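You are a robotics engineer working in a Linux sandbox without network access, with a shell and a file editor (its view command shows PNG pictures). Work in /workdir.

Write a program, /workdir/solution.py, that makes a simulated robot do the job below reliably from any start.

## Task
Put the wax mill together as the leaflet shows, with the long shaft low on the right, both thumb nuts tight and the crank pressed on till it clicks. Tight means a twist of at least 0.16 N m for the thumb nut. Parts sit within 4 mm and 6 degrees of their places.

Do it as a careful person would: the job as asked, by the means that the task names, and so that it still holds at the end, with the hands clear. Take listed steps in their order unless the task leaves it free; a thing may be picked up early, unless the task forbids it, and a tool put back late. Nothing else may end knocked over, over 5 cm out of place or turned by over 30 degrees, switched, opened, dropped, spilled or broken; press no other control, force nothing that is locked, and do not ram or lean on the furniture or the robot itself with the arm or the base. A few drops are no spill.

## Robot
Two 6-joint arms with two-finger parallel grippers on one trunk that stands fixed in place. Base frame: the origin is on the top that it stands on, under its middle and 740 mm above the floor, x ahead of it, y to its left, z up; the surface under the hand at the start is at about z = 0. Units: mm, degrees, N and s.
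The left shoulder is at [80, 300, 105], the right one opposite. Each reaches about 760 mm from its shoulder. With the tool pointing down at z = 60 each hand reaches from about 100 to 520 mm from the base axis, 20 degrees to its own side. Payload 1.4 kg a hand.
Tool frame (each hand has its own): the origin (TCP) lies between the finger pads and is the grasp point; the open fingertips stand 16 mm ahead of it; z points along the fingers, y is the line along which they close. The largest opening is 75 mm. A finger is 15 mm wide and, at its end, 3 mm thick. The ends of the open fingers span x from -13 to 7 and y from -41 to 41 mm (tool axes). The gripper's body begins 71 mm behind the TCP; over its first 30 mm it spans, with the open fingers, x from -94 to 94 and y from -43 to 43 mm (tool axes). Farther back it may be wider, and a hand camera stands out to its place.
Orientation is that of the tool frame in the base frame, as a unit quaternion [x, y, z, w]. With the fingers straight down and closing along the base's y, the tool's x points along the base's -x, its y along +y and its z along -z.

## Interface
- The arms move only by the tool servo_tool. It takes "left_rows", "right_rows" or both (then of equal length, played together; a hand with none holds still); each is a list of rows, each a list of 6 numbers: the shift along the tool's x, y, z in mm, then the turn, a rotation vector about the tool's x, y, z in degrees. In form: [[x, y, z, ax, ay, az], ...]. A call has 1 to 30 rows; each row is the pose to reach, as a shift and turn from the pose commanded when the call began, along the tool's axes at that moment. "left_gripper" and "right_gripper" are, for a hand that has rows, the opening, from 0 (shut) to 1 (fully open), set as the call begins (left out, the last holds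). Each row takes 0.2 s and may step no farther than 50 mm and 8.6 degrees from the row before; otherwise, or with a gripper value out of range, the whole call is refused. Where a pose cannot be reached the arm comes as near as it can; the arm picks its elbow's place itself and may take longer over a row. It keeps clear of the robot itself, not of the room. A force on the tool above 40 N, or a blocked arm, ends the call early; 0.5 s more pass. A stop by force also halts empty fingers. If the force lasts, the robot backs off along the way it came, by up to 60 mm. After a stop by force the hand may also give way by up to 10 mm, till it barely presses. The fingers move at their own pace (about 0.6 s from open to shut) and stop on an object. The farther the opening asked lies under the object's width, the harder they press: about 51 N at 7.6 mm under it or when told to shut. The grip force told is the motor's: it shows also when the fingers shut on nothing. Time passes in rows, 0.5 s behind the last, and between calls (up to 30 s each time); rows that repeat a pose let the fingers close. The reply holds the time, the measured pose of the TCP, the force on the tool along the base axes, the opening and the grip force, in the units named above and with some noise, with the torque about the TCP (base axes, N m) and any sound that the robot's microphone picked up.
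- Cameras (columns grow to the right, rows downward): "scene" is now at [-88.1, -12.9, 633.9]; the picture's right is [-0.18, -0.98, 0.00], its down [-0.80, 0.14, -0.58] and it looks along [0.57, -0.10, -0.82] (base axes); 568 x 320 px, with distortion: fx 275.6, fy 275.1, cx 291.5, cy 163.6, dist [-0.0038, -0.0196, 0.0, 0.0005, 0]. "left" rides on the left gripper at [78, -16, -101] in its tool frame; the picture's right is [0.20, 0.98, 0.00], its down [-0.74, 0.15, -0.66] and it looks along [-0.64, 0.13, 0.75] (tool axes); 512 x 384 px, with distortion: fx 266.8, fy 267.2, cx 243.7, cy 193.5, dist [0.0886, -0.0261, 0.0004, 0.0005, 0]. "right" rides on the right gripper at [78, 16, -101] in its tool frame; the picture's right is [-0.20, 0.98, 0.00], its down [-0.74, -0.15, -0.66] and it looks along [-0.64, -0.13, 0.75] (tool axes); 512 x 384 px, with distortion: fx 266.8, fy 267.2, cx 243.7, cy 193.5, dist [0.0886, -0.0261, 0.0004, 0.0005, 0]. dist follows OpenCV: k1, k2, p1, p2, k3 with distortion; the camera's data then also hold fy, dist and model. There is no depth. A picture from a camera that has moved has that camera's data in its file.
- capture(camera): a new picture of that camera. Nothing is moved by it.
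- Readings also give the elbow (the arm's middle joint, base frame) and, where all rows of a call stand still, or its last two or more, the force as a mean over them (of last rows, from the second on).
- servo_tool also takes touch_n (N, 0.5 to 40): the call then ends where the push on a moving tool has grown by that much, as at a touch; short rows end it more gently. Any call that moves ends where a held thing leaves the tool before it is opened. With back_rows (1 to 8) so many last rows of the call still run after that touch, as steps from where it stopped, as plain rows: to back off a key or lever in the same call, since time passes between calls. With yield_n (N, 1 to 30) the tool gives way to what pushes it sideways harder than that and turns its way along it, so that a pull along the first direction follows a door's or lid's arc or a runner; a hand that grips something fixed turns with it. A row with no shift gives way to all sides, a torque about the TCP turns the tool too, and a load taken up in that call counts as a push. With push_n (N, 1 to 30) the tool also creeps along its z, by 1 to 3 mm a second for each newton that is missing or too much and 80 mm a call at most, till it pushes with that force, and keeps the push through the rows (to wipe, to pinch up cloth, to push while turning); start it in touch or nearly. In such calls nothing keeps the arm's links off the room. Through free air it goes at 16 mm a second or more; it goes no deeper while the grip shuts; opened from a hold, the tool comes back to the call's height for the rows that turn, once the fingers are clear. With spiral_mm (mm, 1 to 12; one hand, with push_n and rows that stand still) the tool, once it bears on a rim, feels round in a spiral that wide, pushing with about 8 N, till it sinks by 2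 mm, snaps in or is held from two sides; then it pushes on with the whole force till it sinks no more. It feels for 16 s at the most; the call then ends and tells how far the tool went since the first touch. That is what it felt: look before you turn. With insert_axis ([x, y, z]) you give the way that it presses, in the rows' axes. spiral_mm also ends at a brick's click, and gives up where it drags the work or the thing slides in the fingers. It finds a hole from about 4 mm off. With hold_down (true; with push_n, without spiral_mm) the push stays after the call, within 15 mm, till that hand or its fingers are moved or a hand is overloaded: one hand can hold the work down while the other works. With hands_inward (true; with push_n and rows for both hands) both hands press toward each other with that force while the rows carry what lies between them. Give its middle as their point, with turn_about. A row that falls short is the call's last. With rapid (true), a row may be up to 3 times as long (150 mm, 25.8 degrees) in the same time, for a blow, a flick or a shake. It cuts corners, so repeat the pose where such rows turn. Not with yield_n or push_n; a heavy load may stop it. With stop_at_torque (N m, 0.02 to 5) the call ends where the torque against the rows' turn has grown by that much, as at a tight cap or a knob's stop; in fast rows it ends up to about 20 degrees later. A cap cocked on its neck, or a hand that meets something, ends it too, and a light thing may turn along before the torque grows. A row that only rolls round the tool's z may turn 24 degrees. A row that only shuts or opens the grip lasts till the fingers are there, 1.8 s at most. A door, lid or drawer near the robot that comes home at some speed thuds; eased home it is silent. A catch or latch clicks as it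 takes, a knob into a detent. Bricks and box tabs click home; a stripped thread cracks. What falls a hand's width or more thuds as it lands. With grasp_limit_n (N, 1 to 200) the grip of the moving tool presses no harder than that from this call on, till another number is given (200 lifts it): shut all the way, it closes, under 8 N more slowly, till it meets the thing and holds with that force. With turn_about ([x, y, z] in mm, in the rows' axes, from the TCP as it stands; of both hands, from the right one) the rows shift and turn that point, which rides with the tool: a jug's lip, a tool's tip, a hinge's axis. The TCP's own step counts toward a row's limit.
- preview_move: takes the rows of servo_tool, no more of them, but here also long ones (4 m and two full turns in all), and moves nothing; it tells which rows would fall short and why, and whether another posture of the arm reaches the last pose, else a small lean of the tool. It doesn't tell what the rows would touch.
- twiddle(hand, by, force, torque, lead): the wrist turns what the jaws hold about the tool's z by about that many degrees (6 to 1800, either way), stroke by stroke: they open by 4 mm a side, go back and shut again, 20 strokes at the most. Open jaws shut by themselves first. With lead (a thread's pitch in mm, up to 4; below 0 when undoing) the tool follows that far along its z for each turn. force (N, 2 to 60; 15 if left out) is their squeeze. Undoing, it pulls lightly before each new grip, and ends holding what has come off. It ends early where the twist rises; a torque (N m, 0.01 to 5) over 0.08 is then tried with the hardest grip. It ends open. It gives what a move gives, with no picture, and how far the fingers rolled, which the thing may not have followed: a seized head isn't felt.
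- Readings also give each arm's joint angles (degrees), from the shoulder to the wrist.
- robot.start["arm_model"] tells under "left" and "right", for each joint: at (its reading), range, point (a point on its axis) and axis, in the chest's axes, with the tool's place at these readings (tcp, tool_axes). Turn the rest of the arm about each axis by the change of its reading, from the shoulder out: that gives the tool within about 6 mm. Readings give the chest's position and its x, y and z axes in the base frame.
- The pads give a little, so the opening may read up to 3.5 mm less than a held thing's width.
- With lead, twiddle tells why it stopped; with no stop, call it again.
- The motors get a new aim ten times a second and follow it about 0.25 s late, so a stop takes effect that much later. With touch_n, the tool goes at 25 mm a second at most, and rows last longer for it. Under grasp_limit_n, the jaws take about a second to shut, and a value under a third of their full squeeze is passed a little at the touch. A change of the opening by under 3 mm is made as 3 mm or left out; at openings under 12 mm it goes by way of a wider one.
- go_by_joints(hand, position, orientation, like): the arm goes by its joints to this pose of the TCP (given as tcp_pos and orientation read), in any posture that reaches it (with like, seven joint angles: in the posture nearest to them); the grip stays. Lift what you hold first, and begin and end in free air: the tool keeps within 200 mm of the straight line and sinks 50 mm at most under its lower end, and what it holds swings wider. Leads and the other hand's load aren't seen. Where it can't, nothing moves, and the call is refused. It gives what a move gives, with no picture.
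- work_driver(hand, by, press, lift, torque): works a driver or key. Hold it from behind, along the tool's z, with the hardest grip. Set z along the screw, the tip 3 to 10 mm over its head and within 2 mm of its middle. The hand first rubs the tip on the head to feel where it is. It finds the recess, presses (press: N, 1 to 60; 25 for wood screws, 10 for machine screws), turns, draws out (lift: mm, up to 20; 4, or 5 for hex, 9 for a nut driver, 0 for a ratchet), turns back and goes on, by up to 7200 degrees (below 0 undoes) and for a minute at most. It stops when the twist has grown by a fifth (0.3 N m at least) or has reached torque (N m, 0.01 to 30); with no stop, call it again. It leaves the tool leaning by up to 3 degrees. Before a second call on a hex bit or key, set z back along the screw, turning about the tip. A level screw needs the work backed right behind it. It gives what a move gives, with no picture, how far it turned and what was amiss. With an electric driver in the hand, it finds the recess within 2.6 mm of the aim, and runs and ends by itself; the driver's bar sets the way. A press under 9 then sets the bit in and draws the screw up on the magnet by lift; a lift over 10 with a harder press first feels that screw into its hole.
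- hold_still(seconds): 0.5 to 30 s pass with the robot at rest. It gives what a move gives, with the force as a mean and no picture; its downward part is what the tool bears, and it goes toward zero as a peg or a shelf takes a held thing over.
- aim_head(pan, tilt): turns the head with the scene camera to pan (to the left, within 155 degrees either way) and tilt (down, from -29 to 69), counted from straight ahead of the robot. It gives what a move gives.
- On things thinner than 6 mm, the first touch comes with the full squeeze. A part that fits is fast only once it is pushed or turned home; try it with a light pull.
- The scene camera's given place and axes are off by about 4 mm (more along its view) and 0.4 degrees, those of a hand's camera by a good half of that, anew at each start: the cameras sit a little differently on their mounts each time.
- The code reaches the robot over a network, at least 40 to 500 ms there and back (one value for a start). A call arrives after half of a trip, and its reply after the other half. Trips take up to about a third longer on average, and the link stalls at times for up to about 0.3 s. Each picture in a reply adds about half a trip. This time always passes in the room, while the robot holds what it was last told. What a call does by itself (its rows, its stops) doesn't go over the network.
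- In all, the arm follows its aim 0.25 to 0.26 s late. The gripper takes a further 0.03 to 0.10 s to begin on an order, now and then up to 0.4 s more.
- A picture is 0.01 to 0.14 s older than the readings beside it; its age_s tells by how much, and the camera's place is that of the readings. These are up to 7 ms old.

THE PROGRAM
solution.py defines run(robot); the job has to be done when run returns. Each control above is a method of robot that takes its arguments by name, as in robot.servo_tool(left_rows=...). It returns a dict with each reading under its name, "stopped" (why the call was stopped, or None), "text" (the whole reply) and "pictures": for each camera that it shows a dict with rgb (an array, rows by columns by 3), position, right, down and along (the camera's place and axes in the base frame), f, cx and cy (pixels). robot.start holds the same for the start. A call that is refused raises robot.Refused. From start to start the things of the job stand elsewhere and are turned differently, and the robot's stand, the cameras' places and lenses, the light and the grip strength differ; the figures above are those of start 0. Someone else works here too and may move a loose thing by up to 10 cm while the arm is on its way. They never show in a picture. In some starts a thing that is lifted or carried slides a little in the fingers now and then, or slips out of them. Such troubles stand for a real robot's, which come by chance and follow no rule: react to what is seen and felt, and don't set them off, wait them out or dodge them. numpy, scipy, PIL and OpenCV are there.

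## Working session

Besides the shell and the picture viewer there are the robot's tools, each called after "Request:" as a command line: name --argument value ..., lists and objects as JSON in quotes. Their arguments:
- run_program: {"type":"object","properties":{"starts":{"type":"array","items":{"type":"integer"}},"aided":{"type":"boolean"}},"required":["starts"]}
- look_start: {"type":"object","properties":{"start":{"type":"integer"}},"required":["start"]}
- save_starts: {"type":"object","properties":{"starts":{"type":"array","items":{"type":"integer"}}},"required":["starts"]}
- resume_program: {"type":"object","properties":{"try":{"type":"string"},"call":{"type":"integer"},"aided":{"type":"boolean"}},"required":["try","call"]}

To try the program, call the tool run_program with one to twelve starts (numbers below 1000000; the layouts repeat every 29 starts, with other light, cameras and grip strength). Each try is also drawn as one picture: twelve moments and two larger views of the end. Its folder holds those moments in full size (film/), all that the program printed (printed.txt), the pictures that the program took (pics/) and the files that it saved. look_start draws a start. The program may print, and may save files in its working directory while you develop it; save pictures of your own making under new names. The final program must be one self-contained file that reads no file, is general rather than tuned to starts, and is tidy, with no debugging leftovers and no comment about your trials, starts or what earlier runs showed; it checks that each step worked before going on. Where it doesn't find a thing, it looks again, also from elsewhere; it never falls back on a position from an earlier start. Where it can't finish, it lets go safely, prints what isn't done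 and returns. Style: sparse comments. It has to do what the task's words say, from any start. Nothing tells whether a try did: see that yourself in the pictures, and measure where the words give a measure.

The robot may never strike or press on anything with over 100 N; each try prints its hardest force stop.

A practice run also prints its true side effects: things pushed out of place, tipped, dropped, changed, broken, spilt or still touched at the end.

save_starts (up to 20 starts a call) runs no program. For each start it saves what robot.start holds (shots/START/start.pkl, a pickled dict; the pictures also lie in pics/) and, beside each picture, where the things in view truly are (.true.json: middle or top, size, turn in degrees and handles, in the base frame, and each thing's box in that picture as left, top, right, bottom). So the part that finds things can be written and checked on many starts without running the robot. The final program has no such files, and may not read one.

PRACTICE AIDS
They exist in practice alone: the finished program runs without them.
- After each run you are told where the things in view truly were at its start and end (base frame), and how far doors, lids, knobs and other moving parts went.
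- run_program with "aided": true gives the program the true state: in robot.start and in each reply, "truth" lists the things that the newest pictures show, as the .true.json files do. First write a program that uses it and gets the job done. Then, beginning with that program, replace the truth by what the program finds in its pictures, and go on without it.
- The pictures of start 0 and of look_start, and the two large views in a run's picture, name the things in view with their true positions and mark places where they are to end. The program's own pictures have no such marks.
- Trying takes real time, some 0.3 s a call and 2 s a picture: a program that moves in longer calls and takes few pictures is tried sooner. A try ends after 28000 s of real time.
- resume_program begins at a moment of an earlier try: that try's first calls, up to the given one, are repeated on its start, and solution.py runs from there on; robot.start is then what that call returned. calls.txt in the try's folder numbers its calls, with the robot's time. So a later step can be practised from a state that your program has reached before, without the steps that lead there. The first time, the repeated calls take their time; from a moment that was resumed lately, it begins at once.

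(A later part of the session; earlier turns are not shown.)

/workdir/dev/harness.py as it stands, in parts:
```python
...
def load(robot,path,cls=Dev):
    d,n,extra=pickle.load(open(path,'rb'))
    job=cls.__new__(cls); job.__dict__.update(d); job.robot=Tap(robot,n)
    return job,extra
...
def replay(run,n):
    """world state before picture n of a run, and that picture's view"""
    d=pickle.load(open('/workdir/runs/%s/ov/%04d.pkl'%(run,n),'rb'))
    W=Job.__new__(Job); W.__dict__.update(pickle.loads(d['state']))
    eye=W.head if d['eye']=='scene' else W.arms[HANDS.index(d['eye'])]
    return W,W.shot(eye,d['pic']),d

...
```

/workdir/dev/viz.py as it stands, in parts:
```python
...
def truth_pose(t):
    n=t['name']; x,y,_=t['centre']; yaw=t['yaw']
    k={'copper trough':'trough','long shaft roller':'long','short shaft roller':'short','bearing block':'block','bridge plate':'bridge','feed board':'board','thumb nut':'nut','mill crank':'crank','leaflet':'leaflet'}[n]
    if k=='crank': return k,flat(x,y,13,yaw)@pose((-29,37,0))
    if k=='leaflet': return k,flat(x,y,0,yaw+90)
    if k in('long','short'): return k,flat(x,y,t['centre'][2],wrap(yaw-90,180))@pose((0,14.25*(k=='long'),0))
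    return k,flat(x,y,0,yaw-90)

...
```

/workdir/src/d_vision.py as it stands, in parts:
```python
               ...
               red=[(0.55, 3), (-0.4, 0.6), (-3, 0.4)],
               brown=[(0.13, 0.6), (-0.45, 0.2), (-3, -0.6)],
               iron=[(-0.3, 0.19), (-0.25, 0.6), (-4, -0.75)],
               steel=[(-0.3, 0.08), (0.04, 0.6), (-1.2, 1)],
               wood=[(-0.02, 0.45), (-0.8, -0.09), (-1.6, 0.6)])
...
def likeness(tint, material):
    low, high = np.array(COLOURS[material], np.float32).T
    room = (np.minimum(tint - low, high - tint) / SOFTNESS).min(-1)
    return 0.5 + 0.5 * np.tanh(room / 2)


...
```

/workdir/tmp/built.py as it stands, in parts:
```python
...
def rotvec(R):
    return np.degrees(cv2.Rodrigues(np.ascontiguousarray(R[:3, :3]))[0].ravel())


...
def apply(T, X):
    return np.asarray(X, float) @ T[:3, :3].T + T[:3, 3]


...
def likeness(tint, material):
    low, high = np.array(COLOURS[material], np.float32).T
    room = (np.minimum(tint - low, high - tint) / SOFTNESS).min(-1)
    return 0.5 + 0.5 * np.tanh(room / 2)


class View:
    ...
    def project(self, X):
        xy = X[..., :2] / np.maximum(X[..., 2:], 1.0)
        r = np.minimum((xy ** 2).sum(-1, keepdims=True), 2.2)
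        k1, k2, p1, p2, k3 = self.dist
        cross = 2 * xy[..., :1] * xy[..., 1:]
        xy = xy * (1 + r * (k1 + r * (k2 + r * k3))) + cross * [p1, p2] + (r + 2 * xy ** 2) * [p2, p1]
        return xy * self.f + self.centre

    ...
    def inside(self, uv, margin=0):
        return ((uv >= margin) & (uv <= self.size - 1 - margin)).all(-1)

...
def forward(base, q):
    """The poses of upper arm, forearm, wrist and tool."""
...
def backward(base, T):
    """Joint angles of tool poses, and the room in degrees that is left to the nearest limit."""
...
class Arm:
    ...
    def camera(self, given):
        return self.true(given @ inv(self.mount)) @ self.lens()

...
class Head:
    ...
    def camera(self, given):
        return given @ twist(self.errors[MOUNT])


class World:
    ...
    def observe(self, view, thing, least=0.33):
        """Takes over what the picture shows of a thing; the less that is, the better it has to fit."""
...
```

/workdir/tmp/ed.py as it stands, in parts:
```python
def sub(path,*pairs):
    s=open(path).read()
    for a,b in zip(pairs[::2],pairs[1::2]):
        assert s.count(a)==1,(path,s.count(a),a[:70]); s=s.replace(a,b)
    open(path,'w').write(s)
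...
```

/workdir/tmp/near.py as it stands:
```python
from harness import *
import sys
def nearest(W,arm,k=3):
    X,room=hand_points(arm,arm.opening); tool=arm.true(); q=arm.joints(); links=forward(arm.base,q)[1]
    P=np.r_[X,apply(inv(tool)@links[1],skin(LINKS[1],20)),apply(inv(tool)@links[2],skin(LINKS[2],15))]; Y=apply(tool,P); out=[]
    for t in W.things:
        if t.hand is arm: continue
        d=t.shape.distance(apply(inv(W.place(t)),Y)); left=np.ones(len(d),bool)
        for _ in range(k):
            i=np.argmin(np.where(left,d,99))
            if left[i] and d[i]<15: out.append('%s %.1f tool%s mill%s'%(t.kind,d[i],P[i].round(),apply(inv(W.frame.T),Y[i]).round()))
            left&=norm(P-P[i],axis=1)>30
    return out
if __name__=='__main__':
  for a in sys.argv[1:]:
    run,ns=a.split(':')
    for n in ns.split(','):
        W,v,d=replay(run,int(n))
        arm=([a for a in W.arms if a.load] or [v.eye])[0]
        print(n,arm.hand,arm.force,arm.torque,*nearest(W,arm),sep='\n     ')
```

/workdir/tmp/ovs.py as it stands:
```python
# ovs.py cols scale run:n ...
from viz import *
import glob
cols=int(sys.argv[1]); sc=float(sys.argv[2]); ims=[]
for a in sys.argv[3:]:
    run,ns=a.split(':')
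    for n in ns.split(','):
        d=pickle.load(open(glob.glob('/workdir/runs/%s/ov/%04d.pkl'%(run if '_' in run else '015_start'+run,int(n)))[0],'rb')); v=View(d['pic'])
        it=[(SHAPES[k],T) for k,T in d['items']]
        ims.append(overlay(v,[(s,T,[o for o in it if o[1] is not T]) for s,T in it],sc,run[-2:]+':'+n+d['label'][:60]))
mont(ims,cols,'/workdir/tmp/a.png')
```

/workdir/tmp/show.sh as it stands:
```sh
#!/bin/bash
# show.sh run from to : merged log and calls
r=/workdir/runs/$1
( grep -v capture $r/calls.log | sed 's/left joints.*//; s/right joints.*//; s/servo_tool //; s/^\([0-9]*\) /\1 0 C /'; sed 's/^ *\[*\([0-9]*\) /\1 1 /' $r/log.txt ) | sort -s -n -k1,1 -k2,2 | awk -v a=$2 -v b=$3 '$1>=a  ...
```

View /workdir/tmp/a.png

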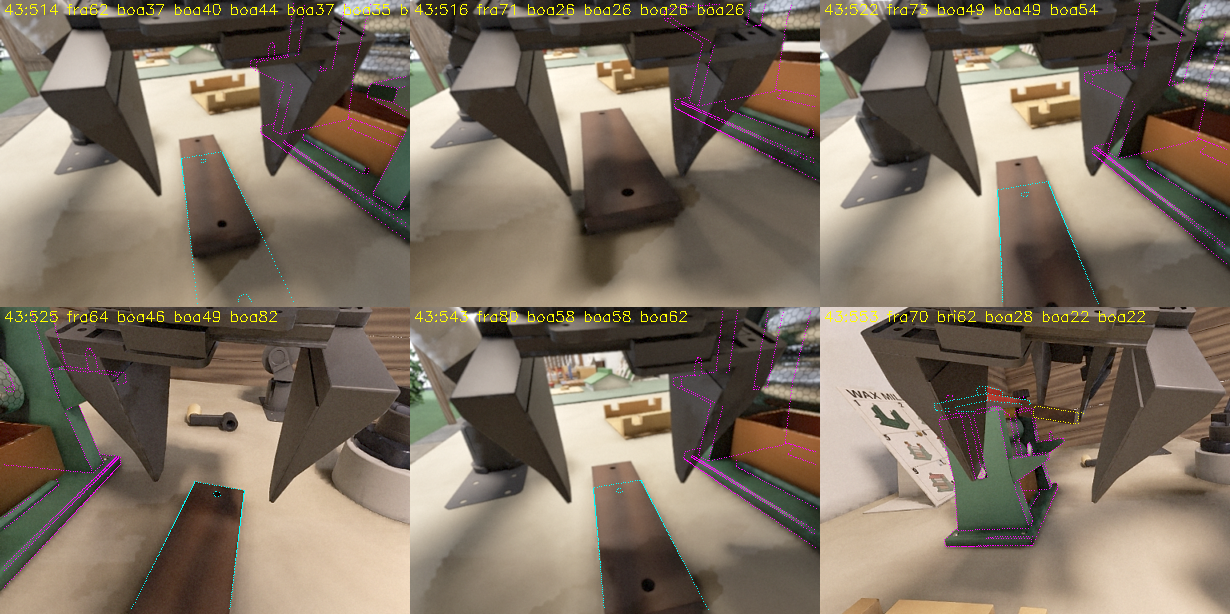

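```bash
cd /workdir; cat > tmp/q.py <<'E'
from harness import *
np.set_printoptions(precision=2)
for n,pts in ((522,[(243,205),(245,220),(248,240),(255,270),(260,320),(280,350),(200,205),(290,205),(240,190)]),(516,[(232,150),(235,165),(245,190),(260,220),(200,150)])):
    W,v,d=replay('023_start43',n)
    for x,y in pts:
        t=v.tint[y-1:y+2,x-2:x+3].mean((0,1)); print(n,x,y,t,v.rgb[y,x],likeness(t,'brown').round(2),likeness(t*PALLOR,'brown').round(2))
E
./py tmp/q.py; sed -n 1,40p dev/beval.py; sed -n 1,40p dev/cbench.py
```

```text
522 243 205 [-0.04  0.04  0.3 ] [239. 224. 194.] 0.0 0.0
522 245 220 [-0.01  0.01  0.13] [216. 199. 167.] 0.0 0.0
522 248 240 [ 0.25 -0.46 -0.75] [104.  70.  31.] 0.41 0.0
522 255 270 [ 0.14 -0.22 -0.15] [200. 161. 113.] 0.01 0.01
522 260 320 [-0.13 -0.07 -0.25] [141. 142. 114.] 0.0 0.0
522 280 350 [ 0.06  0.01 -1.71] [32. 26. 22.] 0.08 0.47
522 200 205 [-0.03  0.03  0.28] [234. 218. 188.] 0.0 0.0
522 290 205 [-0.04  0.05  0.32] [243. 228. 200.] 0.0 0.0
522 240 190 [-0.03  0.04  0.26] [236. 220. 191.] 0.0 0.0
516 232 150 [ 0.17 -0.02 -1.11] [45. 33. 26.] 0.79 0.99
516 235 165 [ 0.22  0.   -1.42] [32. 22. 17.] 0.95 0.98
516 245 190 [ 0.23 -0.06 -0.71] [69. 48. 37.] 0.75 0.75
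516 260 220 [ 0.17 -0.   -0.32] [95. 68. 55.] 0.06 0.06
516 200 150 [ 0.15  0.05 -1.61] [24. 17. 14.] 0.65 0.88
# beval.py kinds every [fallen]
from bench import *
from multiprocessing import Pool
kinds=sys.argv[1].split(','); every=int(sys.argv[2]); FALL=len(sys.argv)>3
cases=pickle.load(open('/workdir/tmp/cases.pkl','rb'))
def good(k,T,U):
    d=apply(T,middle(k))-apply(U,middle(k))
    return norm(d[:2])<28 and (k=='nut' or abs(wrap(yaw_of(T)-yaw_of(U),360 if k=='crank' else 180))<20) and T[2,2]>.9
def one(i):
    c=cases[i]; out=[]
    if not any(s[0] in kinds for s in c['seen']): return out
    W,v=world(c); keep=list(W.things)
    for k in kinds:
        if not any(s[0]==k for s in c['seen']): continue
        W.things=[t for t in keep if t.kind!=k or t.hand or t.placed]
        if FALL: W.fallen={k}
        t0=time.process_time(); f=W.spot(v,k,k in W.fallen); dt=time.process_time()-t0
        for s in c['seen']:
            if s[0]==k:
                g=[x for x in f if good(k,x[2],s[1])]
                out.append(dict(i=i,k=k,tp=True,eye=c['eye'],cover=g[0][0] if g else 0,share=g[0][1] if g else 0,elev=s[4],dist=s[5],T=s[1],dt=dt))
        for x in f:
            if not any(kk==k and good(k,x[2],U) for kk,U in c['truth']) and not any(kk==k+'?' and norm(U[:2,3]-x[2][:2,3])<70 for kk,U in c['truth']):
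                near=any(kk==k and norm(apply(U,middle(k))[:2]-apply(x[2],middle(k))[:2])<45 for kk,U in c['truth'])
                out.append(dict(i=i,k=k,tp=False,near=near,eye=c['eye'],cover=x[0],share=x[1],T=x[2],elev=1))
    return out
if __name__=='__main__':
    ids=[i for i,c in enumerate(cases) if c['eye']=='scene' or i%every==0]
    with Pool(2) as p: R=sum(p.map(one,ids,8),[])
    pickle.dump(R,open('/workdir/tmp/res.pkl','wb'))
    for k in kinds:
        for name,sel in (('head',lambda r:r['eye']=='scene'),('hand steep',lambda r:r['eye']!='scene' and r['elev']>.5),('hand flat',lambda r:r['elev']<=.5)):
            T=np.array([r['cover']*r['share'] for r in R if r['k']==k and r['tp'] and sel(r)]); F=np.array([(r['cover']*r['share'],r['near']) for r in R if r['k']==k and not r['tp'] and sel(r)]).reshape(-1,2)
            if len(T): print('%-6s %-10s n%3d'%(k,name,len(T)),'hit',*['%3.0f'%(100*(T>t).mean()) for t in (.12,.25,.33,.4)],' false',*['%3d'%((F[:,0]>t)&(F[:,1]==0)).sum() for t in (.12,.25,.33,.4)],' askew',*['%3d'%((F[:,0]>t)&(F[:,1]>0)).sum() for t in (.25,.33,.4)])
        print('   time %.2f'%np.mean([r['dt'] for r in R if r['k']==k and r['tp']]))
# replays the looks before a pick through confirm
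from harness import *
from multiprocessing import Pool
def fix(W):
    for t in W.things:
        t.shape=SHAPES[t.kind]
        if not hasattr(t,'tumbled'): t.tumbled=t.kind in W.fallen
    W.trial.tumbled=False
def one(f):
    d=pickle.load(open(f,'rb'))
    if d['eye']=='scene' or not d.get('truth') or 'state' not in d: return
    st=pickle.loads(d['state']); arm=st['arms'][HANDS.index(d['eye'])]
    if arm.load or not st.get('attempt'): return
    ts=[t for t in st['things'] if t.plan and t.plan.arm is arm and not t.placed and not t.hand and norm((t.plan.picked@t.plan.grasp.T-st['attempt'][1])[:3,3])<1]
    if not ts: return
    run,n=f.split('/')[1],int(f[-8:-4]); W,v,d=replay(run,n); fix(W); arm=v.eye
    t=W.things[st['things'].index(ts[0])]
    if lowest(t.kind,t.T)>4: return
    close=norm((arm.true()-W.attempt[1])[:3,3])<28
    def look(a):
        W.observe(v,W.frame); return [v]
    W.look_at_mill=look; T0=t.T; t0=time.process_time()
    try: W.confirm(arm,t,close); ok=True
    except Trouble: ok=False
    c=apply(t.T,middle(t.kind)); tr=[x for x in d['truth'] if truth_pose(x)[0]==t.kind]
    x=min(tr,key=lambda x:norm(c-x['centre'])) if tr else None
    err=norm((c-x['centre'])[:2]) if x else -1; err0=norm((apply(T0,middle(t.kind))-x['centre'])[:2]) if x else -1
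    return run[4:],n,t.kind,close,ok,round(err0),round(err),t.tumbled,T0[2,:3].round(1).tolist(),t.T[2,:3].round(1).tolist(),x and x['tilt'],round(time.process_time()-t0,1),round(100*W.match(v,t)['share'])
if __name__=='__main__':
    fs=sorted(glob.glob('runs/%s/ov/*.pkl'%sys.argv[1]))
    with Pool(2) as p: R=[r for r in p.map(one,fs,20) if r]
    print(len(R),'time',np.mean([r[-2] for r in R]),'err',np.percentile([r[6] for r in R],[50,90,99]))
    for r in R:
        if not r[4] or r[6]>17 or r[5]>25 or r[7] or r[-1]<38: print(*r)
```

```bash
cd /workdir; cat > tmp/q.py <<'E'
from harness import *
np.set_printoptions(precision=2)
for n in (522,516):
    W,v,d=replay('023_start43',n); W.observe(v,W.frame)
    U=[truth_pose(x)[1] for x in d['truth'] if truth_pose(x)[0]=='board'][0]
    for y in (-80,-60,-40,-20,0,30,60,100,-100):
        uv=v.project(apply(inv(v.eye.camera(v.pose))@U,(8,y,11.7)))
        if v.inside(uv,3):
            x,yy=uv.astype(int); t=v.tint[yy-1:yy+2,x-2:x+3].mean((0,1)); print(n,y,t,v.rgb[yy,x],likeness(t,'brown').round(2),likeness(t*PALLOR,'brown').round(2))
E
./py tmp/q.py
```

```text
522 -80 [ 0.2  -0.06 -0.47] [132.  97.  75.] 0.22 0.22
522 -60 [ 0.2  -0.04 -0.48] [130.  94.  76.] 0.23 0.23
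522 -40 [ 0.19 -0.03 -0.57] [119.  87.  69.] 0.42 0.42
522 -20 [ 0.16  0.   -0.63] [108.  82.  68.] 0.57 0.57
522 0 [ 0.14  0.01 -0.75] [93. 72. 60.] 0.6 0.82
522 30 [ 0.14  0.06 -1.49] [43. 33. 29.] 0.55 0.84
522 60 [ 0.2   0.02 -1.84] [30. 22. 19.] 0.9 0.98
522 -100 [-0.04  0.05  0.31] [238. 223. 194.] 0.0 0.0
516 -80 [ 0.13 -0.01  0.05] [135. 101.  81.] 0.0 0.0
516 -60 [ 0.16 -0.   -0.03] [132.  98.  80.] 0.0 0.0
516 -40 [ 0.16  0.   -0.13] [117.  86.  70.] 0.01 0.01
516 -20 [ 0.13  0.02 -0.23] [103.  78.  63.] 0.02 0.02
516 0 [ 0.13  0.04 -0.35] [89. 67. 57.] 0.08 0.08
516 30 [ 0.1   0.02 -1.18] [37. 29. 23.] 0.26 0.95
516 60 [ 0.1   0.05 -1.38] [30. 23. 19.] 0.25 0.89
516 100 [ 0.03 -0.08 -0.38] [85. 72. 52.] 0.04 0.1
516 -100 [-0.07  0.07  0.75] [240. 226. 197.] 0.0 0.0
```

```bash
cd /workdir; (./py dev/beval.py board 3 > tmp/b0.txt 2>&1); cat > tmp/e.py <<'E'
from ed import *
sub('src/d_vision.py','''               brown=[(0.13, 0.6), (-0.45, 0.2), (-3, -0.6)],
''','''               brown=[(0.13, 0.6), (-0.45, 0.2), (-3, -0.6)],
               lit_brown=[(0.12, 0.45), (-0.14, 0.2), (-1, 0.2)],
''','''    return 0.5 + 0.5 * np.tanh(room / 2)
''','''    like = 0.5 + 0.5 * np.tanh(room / 2)
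    return np.maximum(like, likeness(tint, "lit_brown")) if material == "brown" else like
''')
E
./py tmp/e.py; ./py dev/beval.py board 3 > tmp/b1.txt 2>&1; cat tmp/b0.txt tmp/b1.txt; (./py dev/cbench.py '023_*' > tmp/c1.txt 2>&1 &); bash tmp/show.sh 023_start35 255 309 "frame sh\|bridge sh\|track" | cut -c1-150
```

```text
board  head       n 86 hit  99  99  97  94  false  52  15   0   0  askew   1   1   0
board  hand steep n 20 hit 100 100  95  95  false   8   3   0   0  askew   0   0   0
board  hand flat  n 19 hit  68  58  58  53  false   0   0   0   0  askew   0   0   0
   time 0.63
board  head       n 86 hit  99  99  97  91  false  56  14   1   0  askew   1   1   0
board  hand steep n 20 hit 100 100  95  95  false   8   2   0   0  askew   2   2   1
board  hand flat  n 19 hit  68  63  58  53  false   0   0   0   0  askew   0   0   0
   time 0.81
256  539s] held block at [ 1.1 -69.9 157.6] miss [-0.3 -0. 1.8] TRUE [ 0. -69. 175.] yaw -179.0 tilt 2 err [ 1.5 -0.5 -2.5]
257  C 543.6 right_rows=2 | [298.1, -175.1, 181.1] F[-17.6, -5.1, 23.1] M[0.17, 0.3, 0.13] o25.3 g59
259  544s] held block at [ 1.2 -70. 157.7] miss [ 0.2 0.2 -0.8] TRUE [ 0. -69. 174.] yaw 180.0 tilt 2 err [ 1.6 -0.7 -1.3]
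260  C 563.5 right_rows=1 push_n=8 spiral_mm=4 insert_axis=[ 0.8 -0. 0.7] | [292.7, -181.6, 183.8] F[1.9, 1.4, 8.9] M[-0.08, -0.04, -0.12] o25.3 g59 t
262  564s] held block at [ 0.3 -75.2 159.3] miss [ 2.9 -5.2 -9.1] TRUE [ -1. -76. 176.] yaw 172.0 tilt 8 err [ 0.2 0.5 -1.8]
263  C 568.2 right_rows=5 | [297.0, -179.5, 182.7] F[-5.2, -0.6, 7.0] M[-0.07, 0.14, -0.05] o25.3 g59 stopped in row 5 (right hand): the force on the 
265  568s] held block at [ 1.5 -73.9 158.8] miss [ 0.9 -3.2 -1.2] TRUE [ 0. -74. 175.] yaw 179.0 tilt 6 err [ 1. 0.2 -1.2]
266  C 572.5 right_rows=5 | [296.7, -179.6, 179.2] F[-18.2, -3.2, 24.0] M[-0.03, 0.26, -0.12] o25.2 g59
268  572s] held block at [ 1. -73.9 158.9] miss [ 0.4 -2.3 0.5] TRUE [ 0. -74. 175.] yaw -179.0 tilt 5 err [ 0.7 0.3 -1.1]
269  C 576.7 right_rows=3 | [297.1, -179.0, 178.4] F[-21.4, -4.7, 29.3] M[0.17, 0.17, 0.02] o25.1 g59
271  577s] held block at [ 2.2 -74. 159.1] miss [-0.8 -3.1 -0.4] TRUE [ 0. -73. 175.] yaw -180.0 tilt 3 err [ 1.8 -0.5 -1. ]
272  C 581.1 right_rows=5 | [297.1, -177.1, 187.0] F[0.1, -0.4, -3.7] M[0.01, -0.1, -0.04] o25.1 g59
274  581s] held block at [ 1.6 -73.3 166.4] miss [-1.5 -0.1 0.1] TRUE [ -1. -72. 176.] yaw -180.0 tilt 3 err [ 3. -0.6 5.4]
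275  C 585.1 right_rows=1 | [295.8, -175.5, 189.0] F[1.5, 0.9, -1.3] M[-0.02, -0.09, -0.04] o25.1 g59
277  585s] held block at [ 0.5 -71.1 168.3] miss [-0.4 -0.7 -0.3] TRUE [ -2. -70. 178.] yaw -180.0 tilt 2 err [ 2.7 -0.7 5.3]
278  C 589.3 right_rows=4 | [297.8, -174.7, 185.4] F[1.2, 0.9, 2.4] M[-0.06, -0.03, -0.07] o25.1 g59
280  589s] held block at [ 4.1 -69.9 165.5] miss [ 0.8 -2.9 -0.3] TRUE [ 0. -69. 175.] yaw -180.0 tilt 2 err [ 3.8 -0.8 5.4]
281  C 593.4 right_rows=3 | [298.6, -175.0, 185.2] F[-4.1, -0.8, 6.9] M[-0.04, -0.15, -0.08] o25.1 g59
283  593s] held block at [ 3.7 -69.7 165. ] miss [ 0.4 -0.2 0.1] TRUE [ 1. -69. 175.] yaw -179.0 tilt 3 err [ 3. -0.5 4.9]
284  C 597.6 right_rows=2 | [298.1, -174.1, 185.3] F[-1.3, -1.4, 4.1] M[0.06, -0.13, -0.02] o25.1 g58
286  598s] held block at [ 3.7 -69.8 164.6] miss [-0.2 0.6 -0.1] TRUE [ 1. -69. 175.] yaw -180.0 tilt 3 err [ 3.2 -0.4 4.6]
287  C 601.5 right_rows=2 | [297.5, -173.4, 185.3] F[2.1, -0.1, 4.6] M[-0.05, -0.07, 0.05] o25.1 g59
289  602s] held block at [ 4. -69.3 164.6] miss [ 0.1 -0.2 -0.2] TRUE [ 1. -69. 175.] yaw -180.0 tilt 3 err [ 3.4 -0. 4.6]
290  C 606.3 right_rows=3 | [293.0, -175.3, 191.1] F[1.6, 0.1, -1.3] M[0.0, -0.06, -0.04] o25.1 g59
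292  606s] held block at [ -1.4 -71.6 169.7] miss [-0.2 2.3 -2. ] TRUE [ -5. -70. 180.] yaw -179.0 tilt 3 err [ 4.6 -1.2 4.7]
293  C 610.5 right_rows=1 | [292.1, -175.3, 190.7] F[0.7, 1.0, 3.0] M[-0.04, 0.09, 0.0] o25.1 g59
295  610s] held block at [ -1.4 -71.1 169.9] miss [ 0. -1.3 0.1] TRUE [ -5. -70. 180.] yaw -177.0 tilt 2 err [ 3.6 -0.8 4.9]
296  C 614.9 right_rows=1 | [294.7, -174.8, 190.6] F[-1.6, -1.0, 1.9] M[0.0, 0.0, -0.03] o25.1 g60
298  615s] held block at [ 0.4 -69.8 169.7] miss [ 0.2 -0.4 0.3] TRUE [ -4. -68. 180.] yaw -177.0 tilt 2 err [ 4.8 -1.5 4.7]
299  C 619.1 right_rows=1 | [295.1, -174.9, 190.5] F[-1.6, -0.5, 0.0] M[0.05, -0.07, 0.0] o25.1 g59
301  619s] held block at [ -3.1 -69.1 168.9] miss [0.3 5.8 1.4] TRUE [ -3. -68. 180.] yaw -177.0 tilt 3 err [ 1.8 -0.8 3.8]
302  C 623.5 right_rows=1 | [294.3, -176.2, 188.7] F[2.2, 2.0, 1.7] M[0.01, 0.04, -0.06] o25.1 g59
304  624s] held block at [ -2.7 -70.3 167.1] miss [0.4 0.9 1.7] TRUE [ -3. -70. 178.] yaw -178.0 tilt 2 err [ 0.9 -0.1 4.1]
305  C 627.6 right_rows=1 | [295.0, -177.4, 188.0] F[0.7, -0.7, 0.3] M[0.04, -0.01, 0.05] o25.1 g59
307  628s] held block at [ -1.3 -72.4 166.8] miss [-0.1 -0.5 0.7] TRUE [ -2. -72. 177.] yaw -180.0 tilt 3 err [0.9 0. 4.8]
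308  C 632.0 right_rows=1 | [295.4, -177.1, 188.8] F[-0.1, -2.1, -4.2] M[0.03, -0.03, 0.03] o25.1 g59
308  632s] TROUBLE the block could not be lined up ['set_in', 'insert', 'align']
309  C 633.5 right_rows=3 | [296.0, -176.5, 212.8] F[-1.3, 0.5, -0.8] M[-0.01, -0.04, -0.07] o25.1 g59
309  634s] plan block right w 27 pad [ 0.2 -0.1 24.3] z [0.77, 0.01, -0.63] hop [ 445. -280.]
```

```bash
cd /workdir; grep "plan block\|watch" runs/023_start35/log.txt | cut -c1-140 | sed -n '3,12p'; bash tmp/show.sh 023_start35 228 256 "frame sh\|bridge sh\|track" | cut -c1-150; ./py tmp/near.py 023_start35:258; ./py tmp/ovs.py 3 0.8 023_start35:240,241,258,259,279,280
```

```text
[81 229s] watch True left [-238.5  209.1  155.4] [0.69, -0.7, -0.17]
[124 308s] watch False right [-148.3 -207.6  325.5] [0.92, -0.39, 0.02]
[124 308s] no watcher for short
[145 339s] plan block right w 27 pad [ 0.  0. 25.] z [0.26, 0.0, -0.97] hop [ 445. -280.]
[154 358s] plan block right w 27 pad [-1.2  0.  24.6] z [0.26, 0.01, -0.96] hop [ 445. -280.]
[160 371s] plan block right w 27 pad [ 0.  0. 25.] z [0.64, 0.0, -0.77] final c0.0
[168 382s] plan block right w 27 pad [ 0.2  0.1 26.2] z [0.65, 0.01, -0.76] final c0.0
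[170 396s] watch True left [  5.6 335.4 184.1] [0.0, -0.99, -0.17]
[198 435s] plan block right w 27 pad [ 0.  0. 25.] z [0.71, 0.0, -0.71] final c0.0
[207 458s] plan block right w 27 pad [-0.2  0.3 24.5] z [0.72, 0.01, -0.7] final c0.0
229  499s] held block at [ 1.2 -71.1 157.6] miss [ 0.8 -1.4 -0.3] TRUE [ 0. -71. 175.] yaw -178.0 tilt 5 err [ 1.2 -0. -2.4]
230  C 503.4 right_rows=2 | [297.5, -176.0, 182.0] F[-14.0, -2.3, 17.7] M[0.01, 0.21, -0.13] o25.3 g59
232  503s] held block at [ 0.8 -70.9 157.9] miss [ 0.5 -0.9 0.6] TRUE [ 0. -70. 175.] yaw -178.0 tilt 4 err [ 0.9 -0.7 -2.1]
233  C 507.8 right_rows=2 | [297.5, -175.6, 181.9] F[-13.9, -4.3, 18.5] M[0.14, 0.17, -0.15] o25.3 g60
235  508s] held block at [ 1.8 -70.9 158.3] miss [-0.1 -2.9 0.9] TRUE [ 0. -70. 175.] yaw -179.0 tilt 3 err [ 1.4 -0.6 -1.7]
236  C 512.9 right_rows=5 | [297.8, -175.7, 196.1] F[-1.8, -0.4, -3.1] M[0.02, -0.03, 0.03] o25.3 g59
238  513s] held block at [ 1.2 -70.9 170.5] miss [-0.4 -0.5 0.1] TRUE [ 0. -70. 184.] yaw -180.0 tilt 1 err [ 1.5 -0.4 1.4]
239  C 517.1 right_rows=1 | [296.0, -175.8, 194.5] F[1.0, 2.0, 0.4] M[-0.04, 0.03, -0.01] o25.3 g59
241  517s] held block at [ -0.5 -70.7 167. ] miss [ 0.2 0.1 -0.4] TRUE [ -2. -70. 182.] yaw -180.0 tilt 1 err [ 2. -0.4 0. ]
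242  C 521.0 right_rows=1 | [295.9, -175.6, 195.7] F[-1.1, -1.2, -2.5] M[0.01, 0.01, 0.01] o25.3 g59
244  521s] held block at [ -0.2 -71. 168.2] miss [ 0. -0.2 -0.5] TRUE [ -2. -70. 184.] yaw -180.0 tilt 1 err [ 2.2 -0.6 -0.8]
245  C 525.5 right_rows=4 | [296.1, -176.0, 189.1] F[1.5, 0.4, -1.3] M[-0.01, 0.01, -0.01] o25.3 g59
247  526s] held block at [ -0.6 -71.7 160.6] miss [-0.9 2.5 -0.5] TRUE [ -2. -70. 177.] yaw -179.0 tilt 1 err [ 2.4 -1.1 -1.5]
248  C 530.6 right_rows=6 | [297.5, -175.9, 181.7] F[-13.5, -3.1, 22.7] M[-0.09, 0.35, -0.1] o25.3 g59
250  531s] held block at [ 0.7 -70.3 157.7] miss [1.3 0. 0.1] TRUE [ 0. -70. 175.] yaw -179.0 tilt 3 err [ 1.1 -0.3 -2.3]
251  C 535.0 right_rows=3 | [296.9, -175.9, 179.3] F[-16.2, -2.3, 26.9] M[0.07, 0.39, -0.12] o25.3 g59
253  535s] held block at [ 1. -70. 158.3] miss [ 0.5 -1.5 0.8] TRUE [ 0. -70. 175.] yaw -178.0 tilt 3 err [ 1. 0.2 -1.7]
254  C 539.2 right_rows=2 | [297.6, -175.4, 179.9] F[-15.5, -0.7, 24.2] M[0.13, 0.25, -0.11] o25.3 g59
256  539s] held block at [ 1.1 -69.9 157.6] miss [-0.3 -0. 1.8] TRUE [ 0. -69. 175.] yaw -179.0 tilt 2 err [ 1.5 -0.5 -2.5]
258
     right
     [-17.6  -5.1  23.1]
     [0.2 0.3 0.1]
     frame 9.0 tool[  7. -14. -16.] mill[-22. -84. 194.]
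     frame 12.4 tool[  2. -13.  15.] mill[  5. -82. 177.]
```

View /workdir/tmp/a.png

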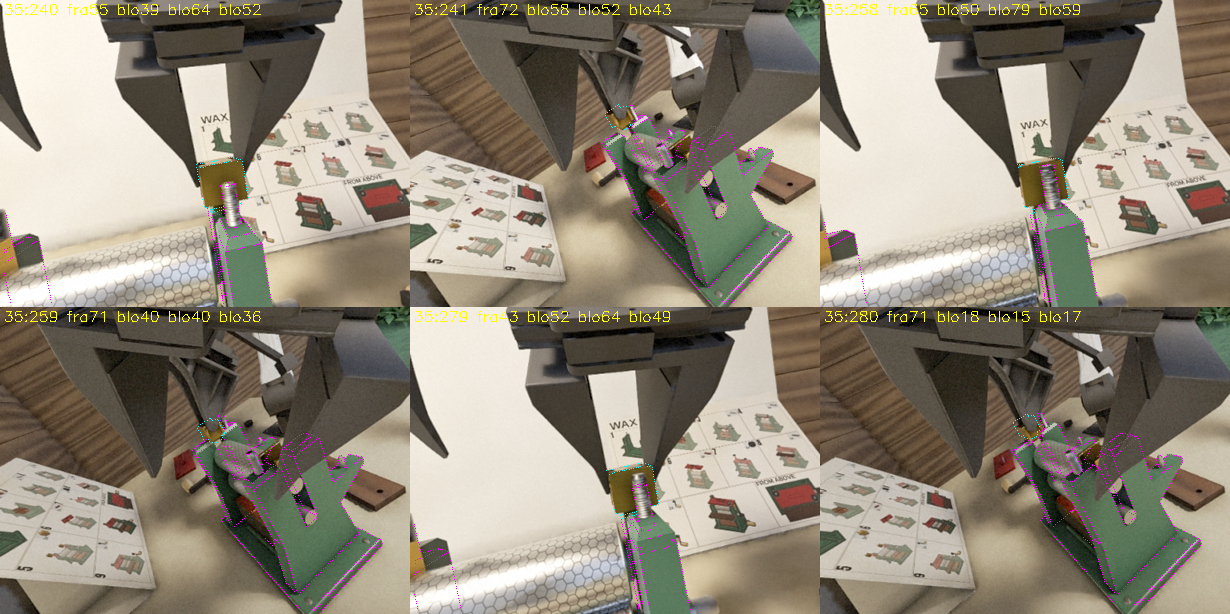

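```bash
cd /workdir; cat tmp/c1.txt; cat > tmp/q.py <<'E'
from harness import *
np.set_printoptions(precision=2)
def jac(arm,q):
    T=forward(arm.base,q)[0]; J=[]
    for k in range(6):
        U=forward(arm.base,q+0.01*np.eye(6)[k])[0]; J.append(np.r_[(U-T)[:3,3]/1000,np.radians(rotvec(U@inv(T)))]/np.radians(.01))
    return np.array(J).T
R=[]
for f in sorted(glob.glob('runs/023_start*/ov/*.pkl')):
    d=pickle.load(open(f,'rb')); st=pickle.loads(d['state'])
    for a in st['arms']:
        if a.load and d['eye']==a.hand and a.aim is not a.read:
            q=backward(a.base,a.read)[0]; dq=backward(a.base,a.aim)[0]-q; J=jac(a,q)
            R.append((dq,J.T@np.r_[a.force,a.torque],a.force,(a.aim-a.read)[:3,3],J,f[9:],a.load.kind,a.torque))
pickle.dump(R,open('tmp/stiff.pkl','wb'))
R=[r for r in R if norm(r[2])>9]; print(len(R))
dq=np.array([r[0] for r in R]); tau=np.array([r[1] for r in R]); K=[]
for k in range(6):
    c=np.polyfit(np.radians(dq[:,k]),-tau[:,k],1); K.append(c[0]); print(k,c,np.corrcoef(dq[:,k],-tau[:,k])[0,1].round(2),tau[:,k].std().round(2))
for r in R[::len(R)//25]:
    C=r[4][:3]@np.diag(1/np.array(K))@r[4][:3].T*1000; print(r[5],r[6],r[2],r[3].round(1),np.diag(C),np.linalg.eigvalsh(C))
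E
./py tmp/q.py
```

```text
146
0 [282.98   0.62] 0.9 2.58
1 [212.2    0.72] 0.61 2.25
2 [80.05  0.53] 0.26 2.33
3 [13.34 -0.22] 0.62 0.89
4 [13.54 -0.16] 0.96 0.72
5 [8.18 0.11] 0.76 0.22
start1/ov/0074.pkl long [-1.9  3.2 -8.3] [-0.1  2.   0.1] [1.39 3.39 4.11] [0.62 2.98 5.29]
start1/ov/0606.pkl crank [  3.1 -17.4   8.1] [-1.2 13.1  1.2] [4.66 1.99 2.54] [0.72 2.86 5.62]
start12/ov/0327.pkl bridge [ -2.5 -11.   11.7] [  2.1   0.5 -10.3] [3.66 2.82 3.66] [1.19 3.11 5.85]
start12/ov/0692.pkl crank [ -1.2 -10.    2.5] [2.8 6.5 2. ] [4.5  2.39 2.88] [0.7  2.87 6.19]
start12/ov/0707.pkl crank [ -0.1 -18.4   6.3] [ 5.  22.9  9.4] [4.54 2.63 2.77] [0.75 2.86 6.33]
start17/ov/0559.pkl crank [  1.5 -11.4   7.6] [ 0.8 10.8  2.3] [4.76 1.9  1.58] [0.76 2.67 4.82]
start17/ov/0574.pkl crank [ -1.5 -19.8   6. ] [ 1.6 24.8 10.9] [4.77 1.87 1.62] [0.72 2.67 4.87]
start19/ov/0142.pkl long [-11.3   9.9   8.1] [-2.   1.5 -5. ] [1.49 3.83 3.72] [0.4  2.85 5.79]
start19/ov/0635.pkl crank [  4.3 -10.8   6.9] [-1.2 12.3  0.9] [5.14 2.5  1.9 ] [0.99 2.81 5.75]
start19/ov/0650.pkl crank [  3.6 -15.6   8.3] [-2.5 28.5  4.6] [5.21 2.7  1.85] [1.04 2.78 5.93]
start35/ov/0125.pkl short [-3.5  6.3 -9.6] [ 4.3 -4.9  1.2] [2.46 4.03 2.82] [1.26 3.19 4.85]
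start35/ov/0249.pkl block [-13.5  -3.1  22.7] [ -1.5  -0.2 -11.1] [2.41 3.39 3.14] [0.66 2.62 5.67]
start35/ov/0270.pkl block [-21.4  -4.7  29.3] [ 0.   2.6 -9.7] [2.3  3.42 3.1 ] [0.62 2.63 5.57]
start35/ov/0705.pkl crank [  2.7 -18.1   8.2] [-6.  19.   4.9] [5.05 2.05 1.55] [0.77 2.63 5.25]
start35/ov/0720.pkl crank [  2.4 -23.3   7.4] [-9.6 32.8 12.1] [5.21 2.14 1.59] [0.77 2.61 5.56]
start39/ov/0596.pkl crank [ -2.5 -18.8  10.7] [ 5.5 16.   2.6] [4.81 2.29 2.4 ] [0.86 2.93 5.71]
start39/ov/0611.pkl crank [  0.2 -22.7   7.9] [ 6.5 31.1 12.9] [4.93 2.47 2.35] [0.88 2.91 5.96]
start40/ov/0572.pkl board [-3.1 -0.5 11.1] [-1.8  1.6 -6.3] [2.68 4.47 2.65] [1.16 3.02 5.61]
start40/ov/0640.pkl crank [  2.5 -13.9   5.8] [ 5.9 10.1  0.4] [4.26 1.9  2.4 ] [0.7  3.01 4.84]
start42/ov/0562.pkl crank [  2.2 -16.7   9. ] [-2.7 18.   3.6] [4.68 2.21 2.73] [0.72 2.74 6.16]
start43/ov/0114.pkl short [-2.7  3.2 -8.5] [-0.1 -0.4  0.6] [3.66 3.38 2.66] [1.04 2.66 6.  ]
start43/ov/0659.pkl crank [ -2.  -20.5   9.3] [ 9.5 21.9  5.1] [4.53 2.22 2.69] [0.86 3.08 5.5 ]
start44/ov/0594.pkl crank [-3.  -8.9 -0.8] [0.1 6.  1.1] [4.81 2.23 2.34] [0.85 2.93 5.59]
start44/ov/0609.pkl crank [ -0.1 -20.    7.6] [ 0.8 21.4  5.2] [4.91 2.45 2.28] [0.91 2.9  5.83]
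start44/ov/0624.pkl crank [  0.9 -24.    7.3] [-0.1 37.1 12.1] [4.97 2.7  2.2 ] [0.97 2.87 6.05]
start45/ov/0126.pkl short [-1.2  4.  -8.8] [ 3.6 -3.9  0.8] [2.98 4.13 2.56] [1.51 3.08 5.08]
start45/ov/0607.pkl crank [ 2.9 -6.7  8. ] [ 1.8  4.3 -1.3] [4.86 1.95 1.58] [0.73 2.65 5.02]
start45/ov/0622.pkl crank [  1.3 -18.6   9.2] [ 4.1 19.7  5.1] [4.96 1.96 1.57] [0.72 2.64 5.14]
start8/ov/0597.pkl crank [ -3.1 -10.2   0.9] [1.7 6.8 0.5] [4.81 2.3  2.41] [0.87 2.93 5.72]
start8/ov/0612.pkl crank [  2.4 -18.   10.5] [ 2.9 21.6  4.2] [4.87 2.42 2.42] [0.88 2.91 5.92]
```

```bash
cd /workdir; bash tmp/show.sh 023_start19 96 160 "frame sh\|bridge sh\|track" | cut -c1-135 | sed 's/ M\[.*g[0-9]*//'; echo; bash tmp/show.sh 023_start12 283 335 "frame sh\|bridge sh\|track" | cut -c1-135 | sed 's/ M\[.*g[0-9]*//'
```

```text
96  C 211.6 left_rows=4 | [350.1, 9.6, 172.8] F[0.3, -0.6, -4.3]
98  212s] held long at [ -0.8 0.1 172.1] miss [-0.1 0. 0. ] TRUE [ -1. -14. 172.] yaw 0.0 tilt 90 err [0.8 0.1 0.2]
99  C 215.6 left_rows=3 | [350.1, 9.2, 167.1] F[-0.1, 0.9, -4.6]
101  216s] held long at [ -0.3 0.3 166.4] miss [-0. 0. -0.3] TRUE [ -1. -14. 166.] yaw 0.0 tilt 90 err [1.2 0.3 0.4]
102  C 219.5 left_rows=5 | [351.5, 9.1, 137.8] F[-1.2, -0.4, -4.6]
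104  220s] held long at [ 0.4 -0.1 137.1] miss [ 0.5 0. -0. ] TRUE [ 0. -14. 137.] yaw 0.0 tilt 90 err [ 0.9 -0.1 0. ]
105  C 224.0 left_rows=6 | [351.9, 7.8, 107.7] F[-3.7, -0.6, -3.6]
107  224s] held long at [ 0.5 -1.1 107. ] miss [ 0.3 -0. 0. ] TRUE [ 0. -15. 107.] yaw 0.0 tilt 90 err [ 0.9 -0.2 -0.1]
108  C 228.6 left_rows=6 | [352.0, 7.6, 92.9] F[-12.0, 7.0, 7.7]
110  229s] held long at [ 0.5 -1.3 93.8] miss [-0.4 0. 0.1] TRUE [ 0. -15. 94.] yaw 0.0 tilt 90 err [ 0.9 -0.5 -0.1]
111  C 232.2 left_rows=2 | [352.0, 7.8, 92.0] F[-12.0, 6.8, 7.8]
113  232s] held long at [ 0.5 -0.9 92.9] miss [-1.3 0. 0.1] TRUE [ 0. -15. 93.] yaw -1.0 tilt 89 err [ 0.9 -0.1 0.3]
114  C 235.8 left_rows=2 | [352.1, 8.6, 92.0] F[-18.8, 15.3, 6.1]
116  236s] held long at [ 0.3 -0.3 93.1] miss [-0.9 0. 0.1] TRUE [ 0. -15. 93.] yaw -1.0 tilt 89 err [0.7 0.6 0.4]
117  C 239.0 left_rows=2 | [351.8, 9.3, 92.2] F[-21.3, 21.0, 10.4]
119  239s] held long at [-0. 0.5 93.9] miss [-0.4 0. 0.4] TRUE [ 0. -14. 94.] yaw 0.0 tilt 89 err [0.5 0.4 0. ]
120  C 245.8 left_rows=19 | [351.8, 8.1, 177.5] F[0.3, -0.4, -6.3]
122  246s] held long at [ 1.4 -0.7 176.4] miss [ 0.2 0. -0.1] TRUE [ 1. -15. 176.] yaw 0.0 tilt 90 err [0.9 0.3 0.3]
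123  C 248.6 left_rows=1 | [351.0, 9.6, 179.7] F[0.1, -2.7, -5.1]
125  249s] held long at [ 0.8 0.6 178.6] miss [-0.2 0. -0.1] TRUE [ 0. -13. 178.] yaw 0.0 tilt 90 err [ 1.3 -0.4 0.6]
126  C 251.4 left_rows=1 | [349.6, 9.1, 178.2] F[1.7, -3.3, -2.9]
128  251s] held long at [ -0.5 0.3 177.3] miss [ 0.2 -0. 0.2] TRUE [ -1. -14. 177.] yaw 0.0 tilt 90 err [1.1 0.3 0.3]
129  C 254.8 left_rows=4 | [349.8, 9.1, 172.2] F[0.0, -0.5, -5.0]
131  255s] held long at [ -0.6 -0.1 171.3] miss [-0. 0. 0.2] TRUE [ -1. -14. 171.] yaw 0.0 tilt 90 err [ 1. -0.1 0.3]
132  C 258.2 left_rows=3 | [350.6, 8.9, 166.7] F[0.1, 0.3, -4.2]
134  258s] held long at [ -0.6 -0.5 166. ] miss [ 0.2 0. -0.2] TRUE [ -1. -15. 166.] yaw 0.0 tilt 90 err [ 0.9 0.5 -0.1]
135  C 262.6 left_rows=6 | [351.8, 9.3, 137.1] F[-0.9, -0.6, -4.2]
137  263s] held long at [ 0.8 0.1 136.7] miss [ 0.2 0. -0.1] TRUE [ 0. -14. 137.] yaw 0.0 tilt 90 err [ 1.2 0.1 -0.3]
138  C 266.8 left_rows=6 | [352.1, 7.8, 106.8] F[-3.9, -1.2, -2.3]
140  267s] held long at [ 0.8 -1.3 106.2] miss [-0. 0. -0.1] TRUE [ 0. -15. 106.] yaw 0.0 tilt 90 err [ 1.2 -0.3 0.2]
141  C 271.2 left_rows=6 | [352.2, 7.8, 92.7] F[-11.3, 9.9, 8.1]
143  271s] held long at [ 0.8 -1. 93.8] miss [-1.3 0. -0.1] TRUE [ 0. -15. 94.] yaw -1.0 tilt 89 err [ 1.2 -0.1 0.2]
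144  C 274.9 left_rows=2 | [352.2, 8.5, 93.1] F[-17.0, 14.8, 9.5]
146  275s] held long at [ 0.4 -0.3 94.6] miss [-1.3 0. 0.1] TRUE [ 0. -15. 95.] yaw -1.0 tilt 88 err [ 0.8 0.6 -0. ]
147  C 278.6 left_rows=2 | [350.4, 8.8, 94.3] F[-1.5, 4.5, 0.9] stopped in row 2 (left hand): the forc
149  279s] held long at [-0.5 0.2 95.4] miss [-1. 0. 0.3] TRUE [ 0. -14. 95.] yaw -1.0 tilt 89 err [-0.1 0. 0.6]
150  C 283.0 left_rows=5 | [351.1, 8.6, 91.8] F[-15.9, 15.7, 14.1]
152  283s] held long at [-0.1 -0.3 94.6] miss [-2.5 0. 0.5] TRUE [ 0. -14. 95.] yaw -2.0 tilt 87 err [ 0.4 -0.3 0.2]
153  C 287.8 left_rows=1 push_n=8 spiral_mm=4 insert_axis=[ 0.2 -0.8 0.6] | [346.9, 11.6, 92.8] F[-1.4, 4.5, 0.7] M[-0.44, -0.03, -0.48
155  288s] held long at [-1.2 1. 91.6] miss [-0.7 0. 0.5] TRUE [ 0. -14. 92.] yaw -1.0 tilt 89 err [-0.8 0.9 -0.2]
156  C 291.6 left_rows=3 | [347.6, 12.3, 92.5] F[-14.0, 22.7, 0.9]
158  292s] held long at [-0.7 1.1 91.5] miss [-0.7 0. 0.2] TRUE [ 0. -14. 92.] yaw -1.0 tilt 89 err [-0.3 1. -0.3]
159  C 295.2 left_rows=1 | [347.4, 12.3, 93.0] F[-8.1, 12.0, -0.6]
160  C 297.1 left_rows=1 left_gripper=0.69 | [348.0, 12.0, 96.1] F[-1.8, 2.7, 2.3]

283  594s] held bridge at [ 0.2 0.5 190.8] miss [0.1 0.1 0.1] TRUE [ -3. 1. 205.] yaw 90.0 tilt 0 err [ 4.4 -0.4 -0.3]
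283  594s] CHECKPOINT at_bridge1
284  C 598.4 right_rows=4 | [297.7, 98.5, 221.0] F[2.8, 2.4, 5.5]
286  598s] held bridge at [ 0.8 0.9 187.8] miss [ 0.2 0.1 -0.2] TRUE [ -3. 2. 201.] yaw 90.0 tilt 0 err [ 5. -1.1 0.7]
287  C 602.4 right_rows=3 | [296.7, 98.8, 220.4] F[2.1, 2.0, 6.0]
289  602s] held bridge at [ 0.4 1. 187.6] miss [ 0.2 0.1 -0.1] TRUE [ -3. 2. 201.] yaw 90.0 tilt 0 err [ 4.5 -1. 0.4]
290  C 606.5 right_rows=2 | [296.1, 99.4, 220.2] F[-2.1, -3.0, 1.7]
292  606s] held bridge at [ -0.3 1.2 187.8] miss [0.1 0.1 0. ] TRUE [ -3. 2. 201.] yaw 90.0 tilt 0 err [ 3.8 -0.7 0.7]
293  C 610.6 right_rows=2 | [296.0, 99.4, 220.1] F[1.2, -0.1, 6.7]
295  611s] held bridge at [ -0.3 1.2 187.6] miss [0.2 0.3 0.1] TRUE [ -3. 2. 201.] yaw 90.0 tilt 0 err [ 3.9 -0.7 0.5]
296  C 615.0 right_rows=3 | [296.8, 99.6, 225.8] F[-2.6, -2.5, -6.3]
298  615s] held bridge at [ 1.1 1.2 192.3] miss [-0.2 0.1 0. ] TRUE [ -2. 2. 206.] yaw 90.0 tilt 1 err [ 4.3 -0.6 0.2]
299  C 618.9 right_rows=1 | [294.8, 97.7, 222.8] F[4.5, 4.2, 0.8]
301  619s] held bridge at [ -1.2 -0.9 188.6] miss [-0.3 0.1 -0. ] TRUE [ -4. 0. 202.] yaw 90.0 tilt 1 err [ 4. -0.8 0.5]
302  C 622.6 right_rows=1 | [295.1, 98.4, 225.6] F[-4.0, -4.6, -7.0]
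304  623s] held bridge at [ -0.4 -0.3 192. ] miss [-0. -0.1 0.1] TRUE [ -4. 1. 206.] yaw 90.0 tilt 1 err [ 4.7 -1.1 -0.2]
305  C 626.2 right_rows=1 | [295.2, 97.9, 223.3] F[1.5, 0.7, -1.6]
307  626s] held bridge at [ -0.6 -0.8 189.5] miss [-0.2 0.1 0.1] TRUE [ -4. 0. 203.] yaw 90.0 tilt 1 err [ 4.6 -0.6 0.3]
308  C 630.1 right_rows=4 | [296.4, 99.3, 220.4] F[0.2, -0.9, 5.4]
310  630s] held bridge at [ 0.9 0.8 187.5] miss [ 0. -0.2 -0.3] TRUE [ -3. 2. 201.] yaw 90.0 tilt 1 err [ 5. -1. 0.4]
311  C 634.5 right_rows=3 | [296.5, 99.1, 219.9] F[0.5, 0.2, 8.9]
313  634s] held bridge at [ 1.1 0.8 187.5] miss [-0. -0.3 -0.2] TRUE [ -3. 2. 201.] yaw 90.0 tilt 1 err [ 5.2 -1.1 0.4]
314  C 637.7 right_rows=2 | [296.7, 99.3, 219.7] F[-2.6, -3.8, 3.1]
316  638s] held bridge at [ 1.2 0.9 187.5] miss [ 0. -0.1 -0.1] TRUE [ -3. 2. 201.] yaw 90.0 tilt 1 err [ 5.3 -0.9 0.4]
317  C 641.4 right_rows=2 | [296.6, 99.6, 220.0] F[-3.3, -3.8, 1.1]
319  641s] held bridge at [ 0.7 1.4 187.6] miss [0.3 0.2 0.3] TRUE [ -3. 2. 201.] yaw 90.0 tilt 0 err [ 4.9 -0.6 0.5]
320  C 649.8 right_rows=1 push_n=8 spiral_mm=4 insert_axis=[0.7 0. 0.7] | [297.3, 94.3, 211.6] F[0.8, 1.4, 3.7] M[-0.34, 0.02, -0.02] o
322  650s] held bridge at [ -0.4 -0.3 180.2] miss [ 5.5 -1.5 0.3] TRUE [ -2. -1. 194.] yaw 92.0 tilt 6 err [ 2.4 -0.5 -0. ]
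323  C 654.7 right_rows=5 | [296.5, 96.1, 209.9] F[-2.7, -9.9, 7.5]
325  655s] held bridge at [ -0.8 0.2 180.4] miss [ 5.4 -0.6 0.5] TRUE [ -2. 0. 194.] yaw 92.0 tilt 6 err [ 2.2 -1. 0.2]
326  C 658.9 right_rows=2 | [296.2, 96.9, 209.5] F[-2.5, -11.0, 11.7]
328  659s] held bridge at [ -1.6 0.7 180.4] miss [ 5.3 -0.7 1.1] TRUE [ -2. 0. 194.] yaw 92.0 tilt 6 err [ 1.4 -0.5 0.2]
329  C 663.1 right_rows=2 | [296.8, 97.4, 209.5] F[-2.9, -10.9, 11.9]
331  663s] held bridge at [ -1.7 1.2 180.6] miss [ 5.6 -0.7 1.3] TRUE [ -2. 0. 194.] yaw 92.0 tilt 6 err [ 1.2 -0.1 0.4]
332  C 667.6 right_rows=5 | [298.6, 96.8, 217.6] F[-3.7, -4.9, -8.1]
334  668s] held bridge at [ 0. -0.9 185.4] miss [ 2.6 0.5 -0.2] TRUE [ -1. -1. 199.] yaw 90.0 tilt 3 err [ 2.3 -0.4 0.2]
334  668s] TROUBLE the bridge has slid in the fingers ['set_in', 'insert', 'align']
335  C 671.3 right_rows=3 | [298.1, 92.4, 234.6] F[-1.5, -2.4, -6.1]
335  671s] plan bridge right w 13.6 pad [ 0.3 -1.5 19.4] z [-0.01, 0.5, -0.86] hop [ 340. -210.]
```

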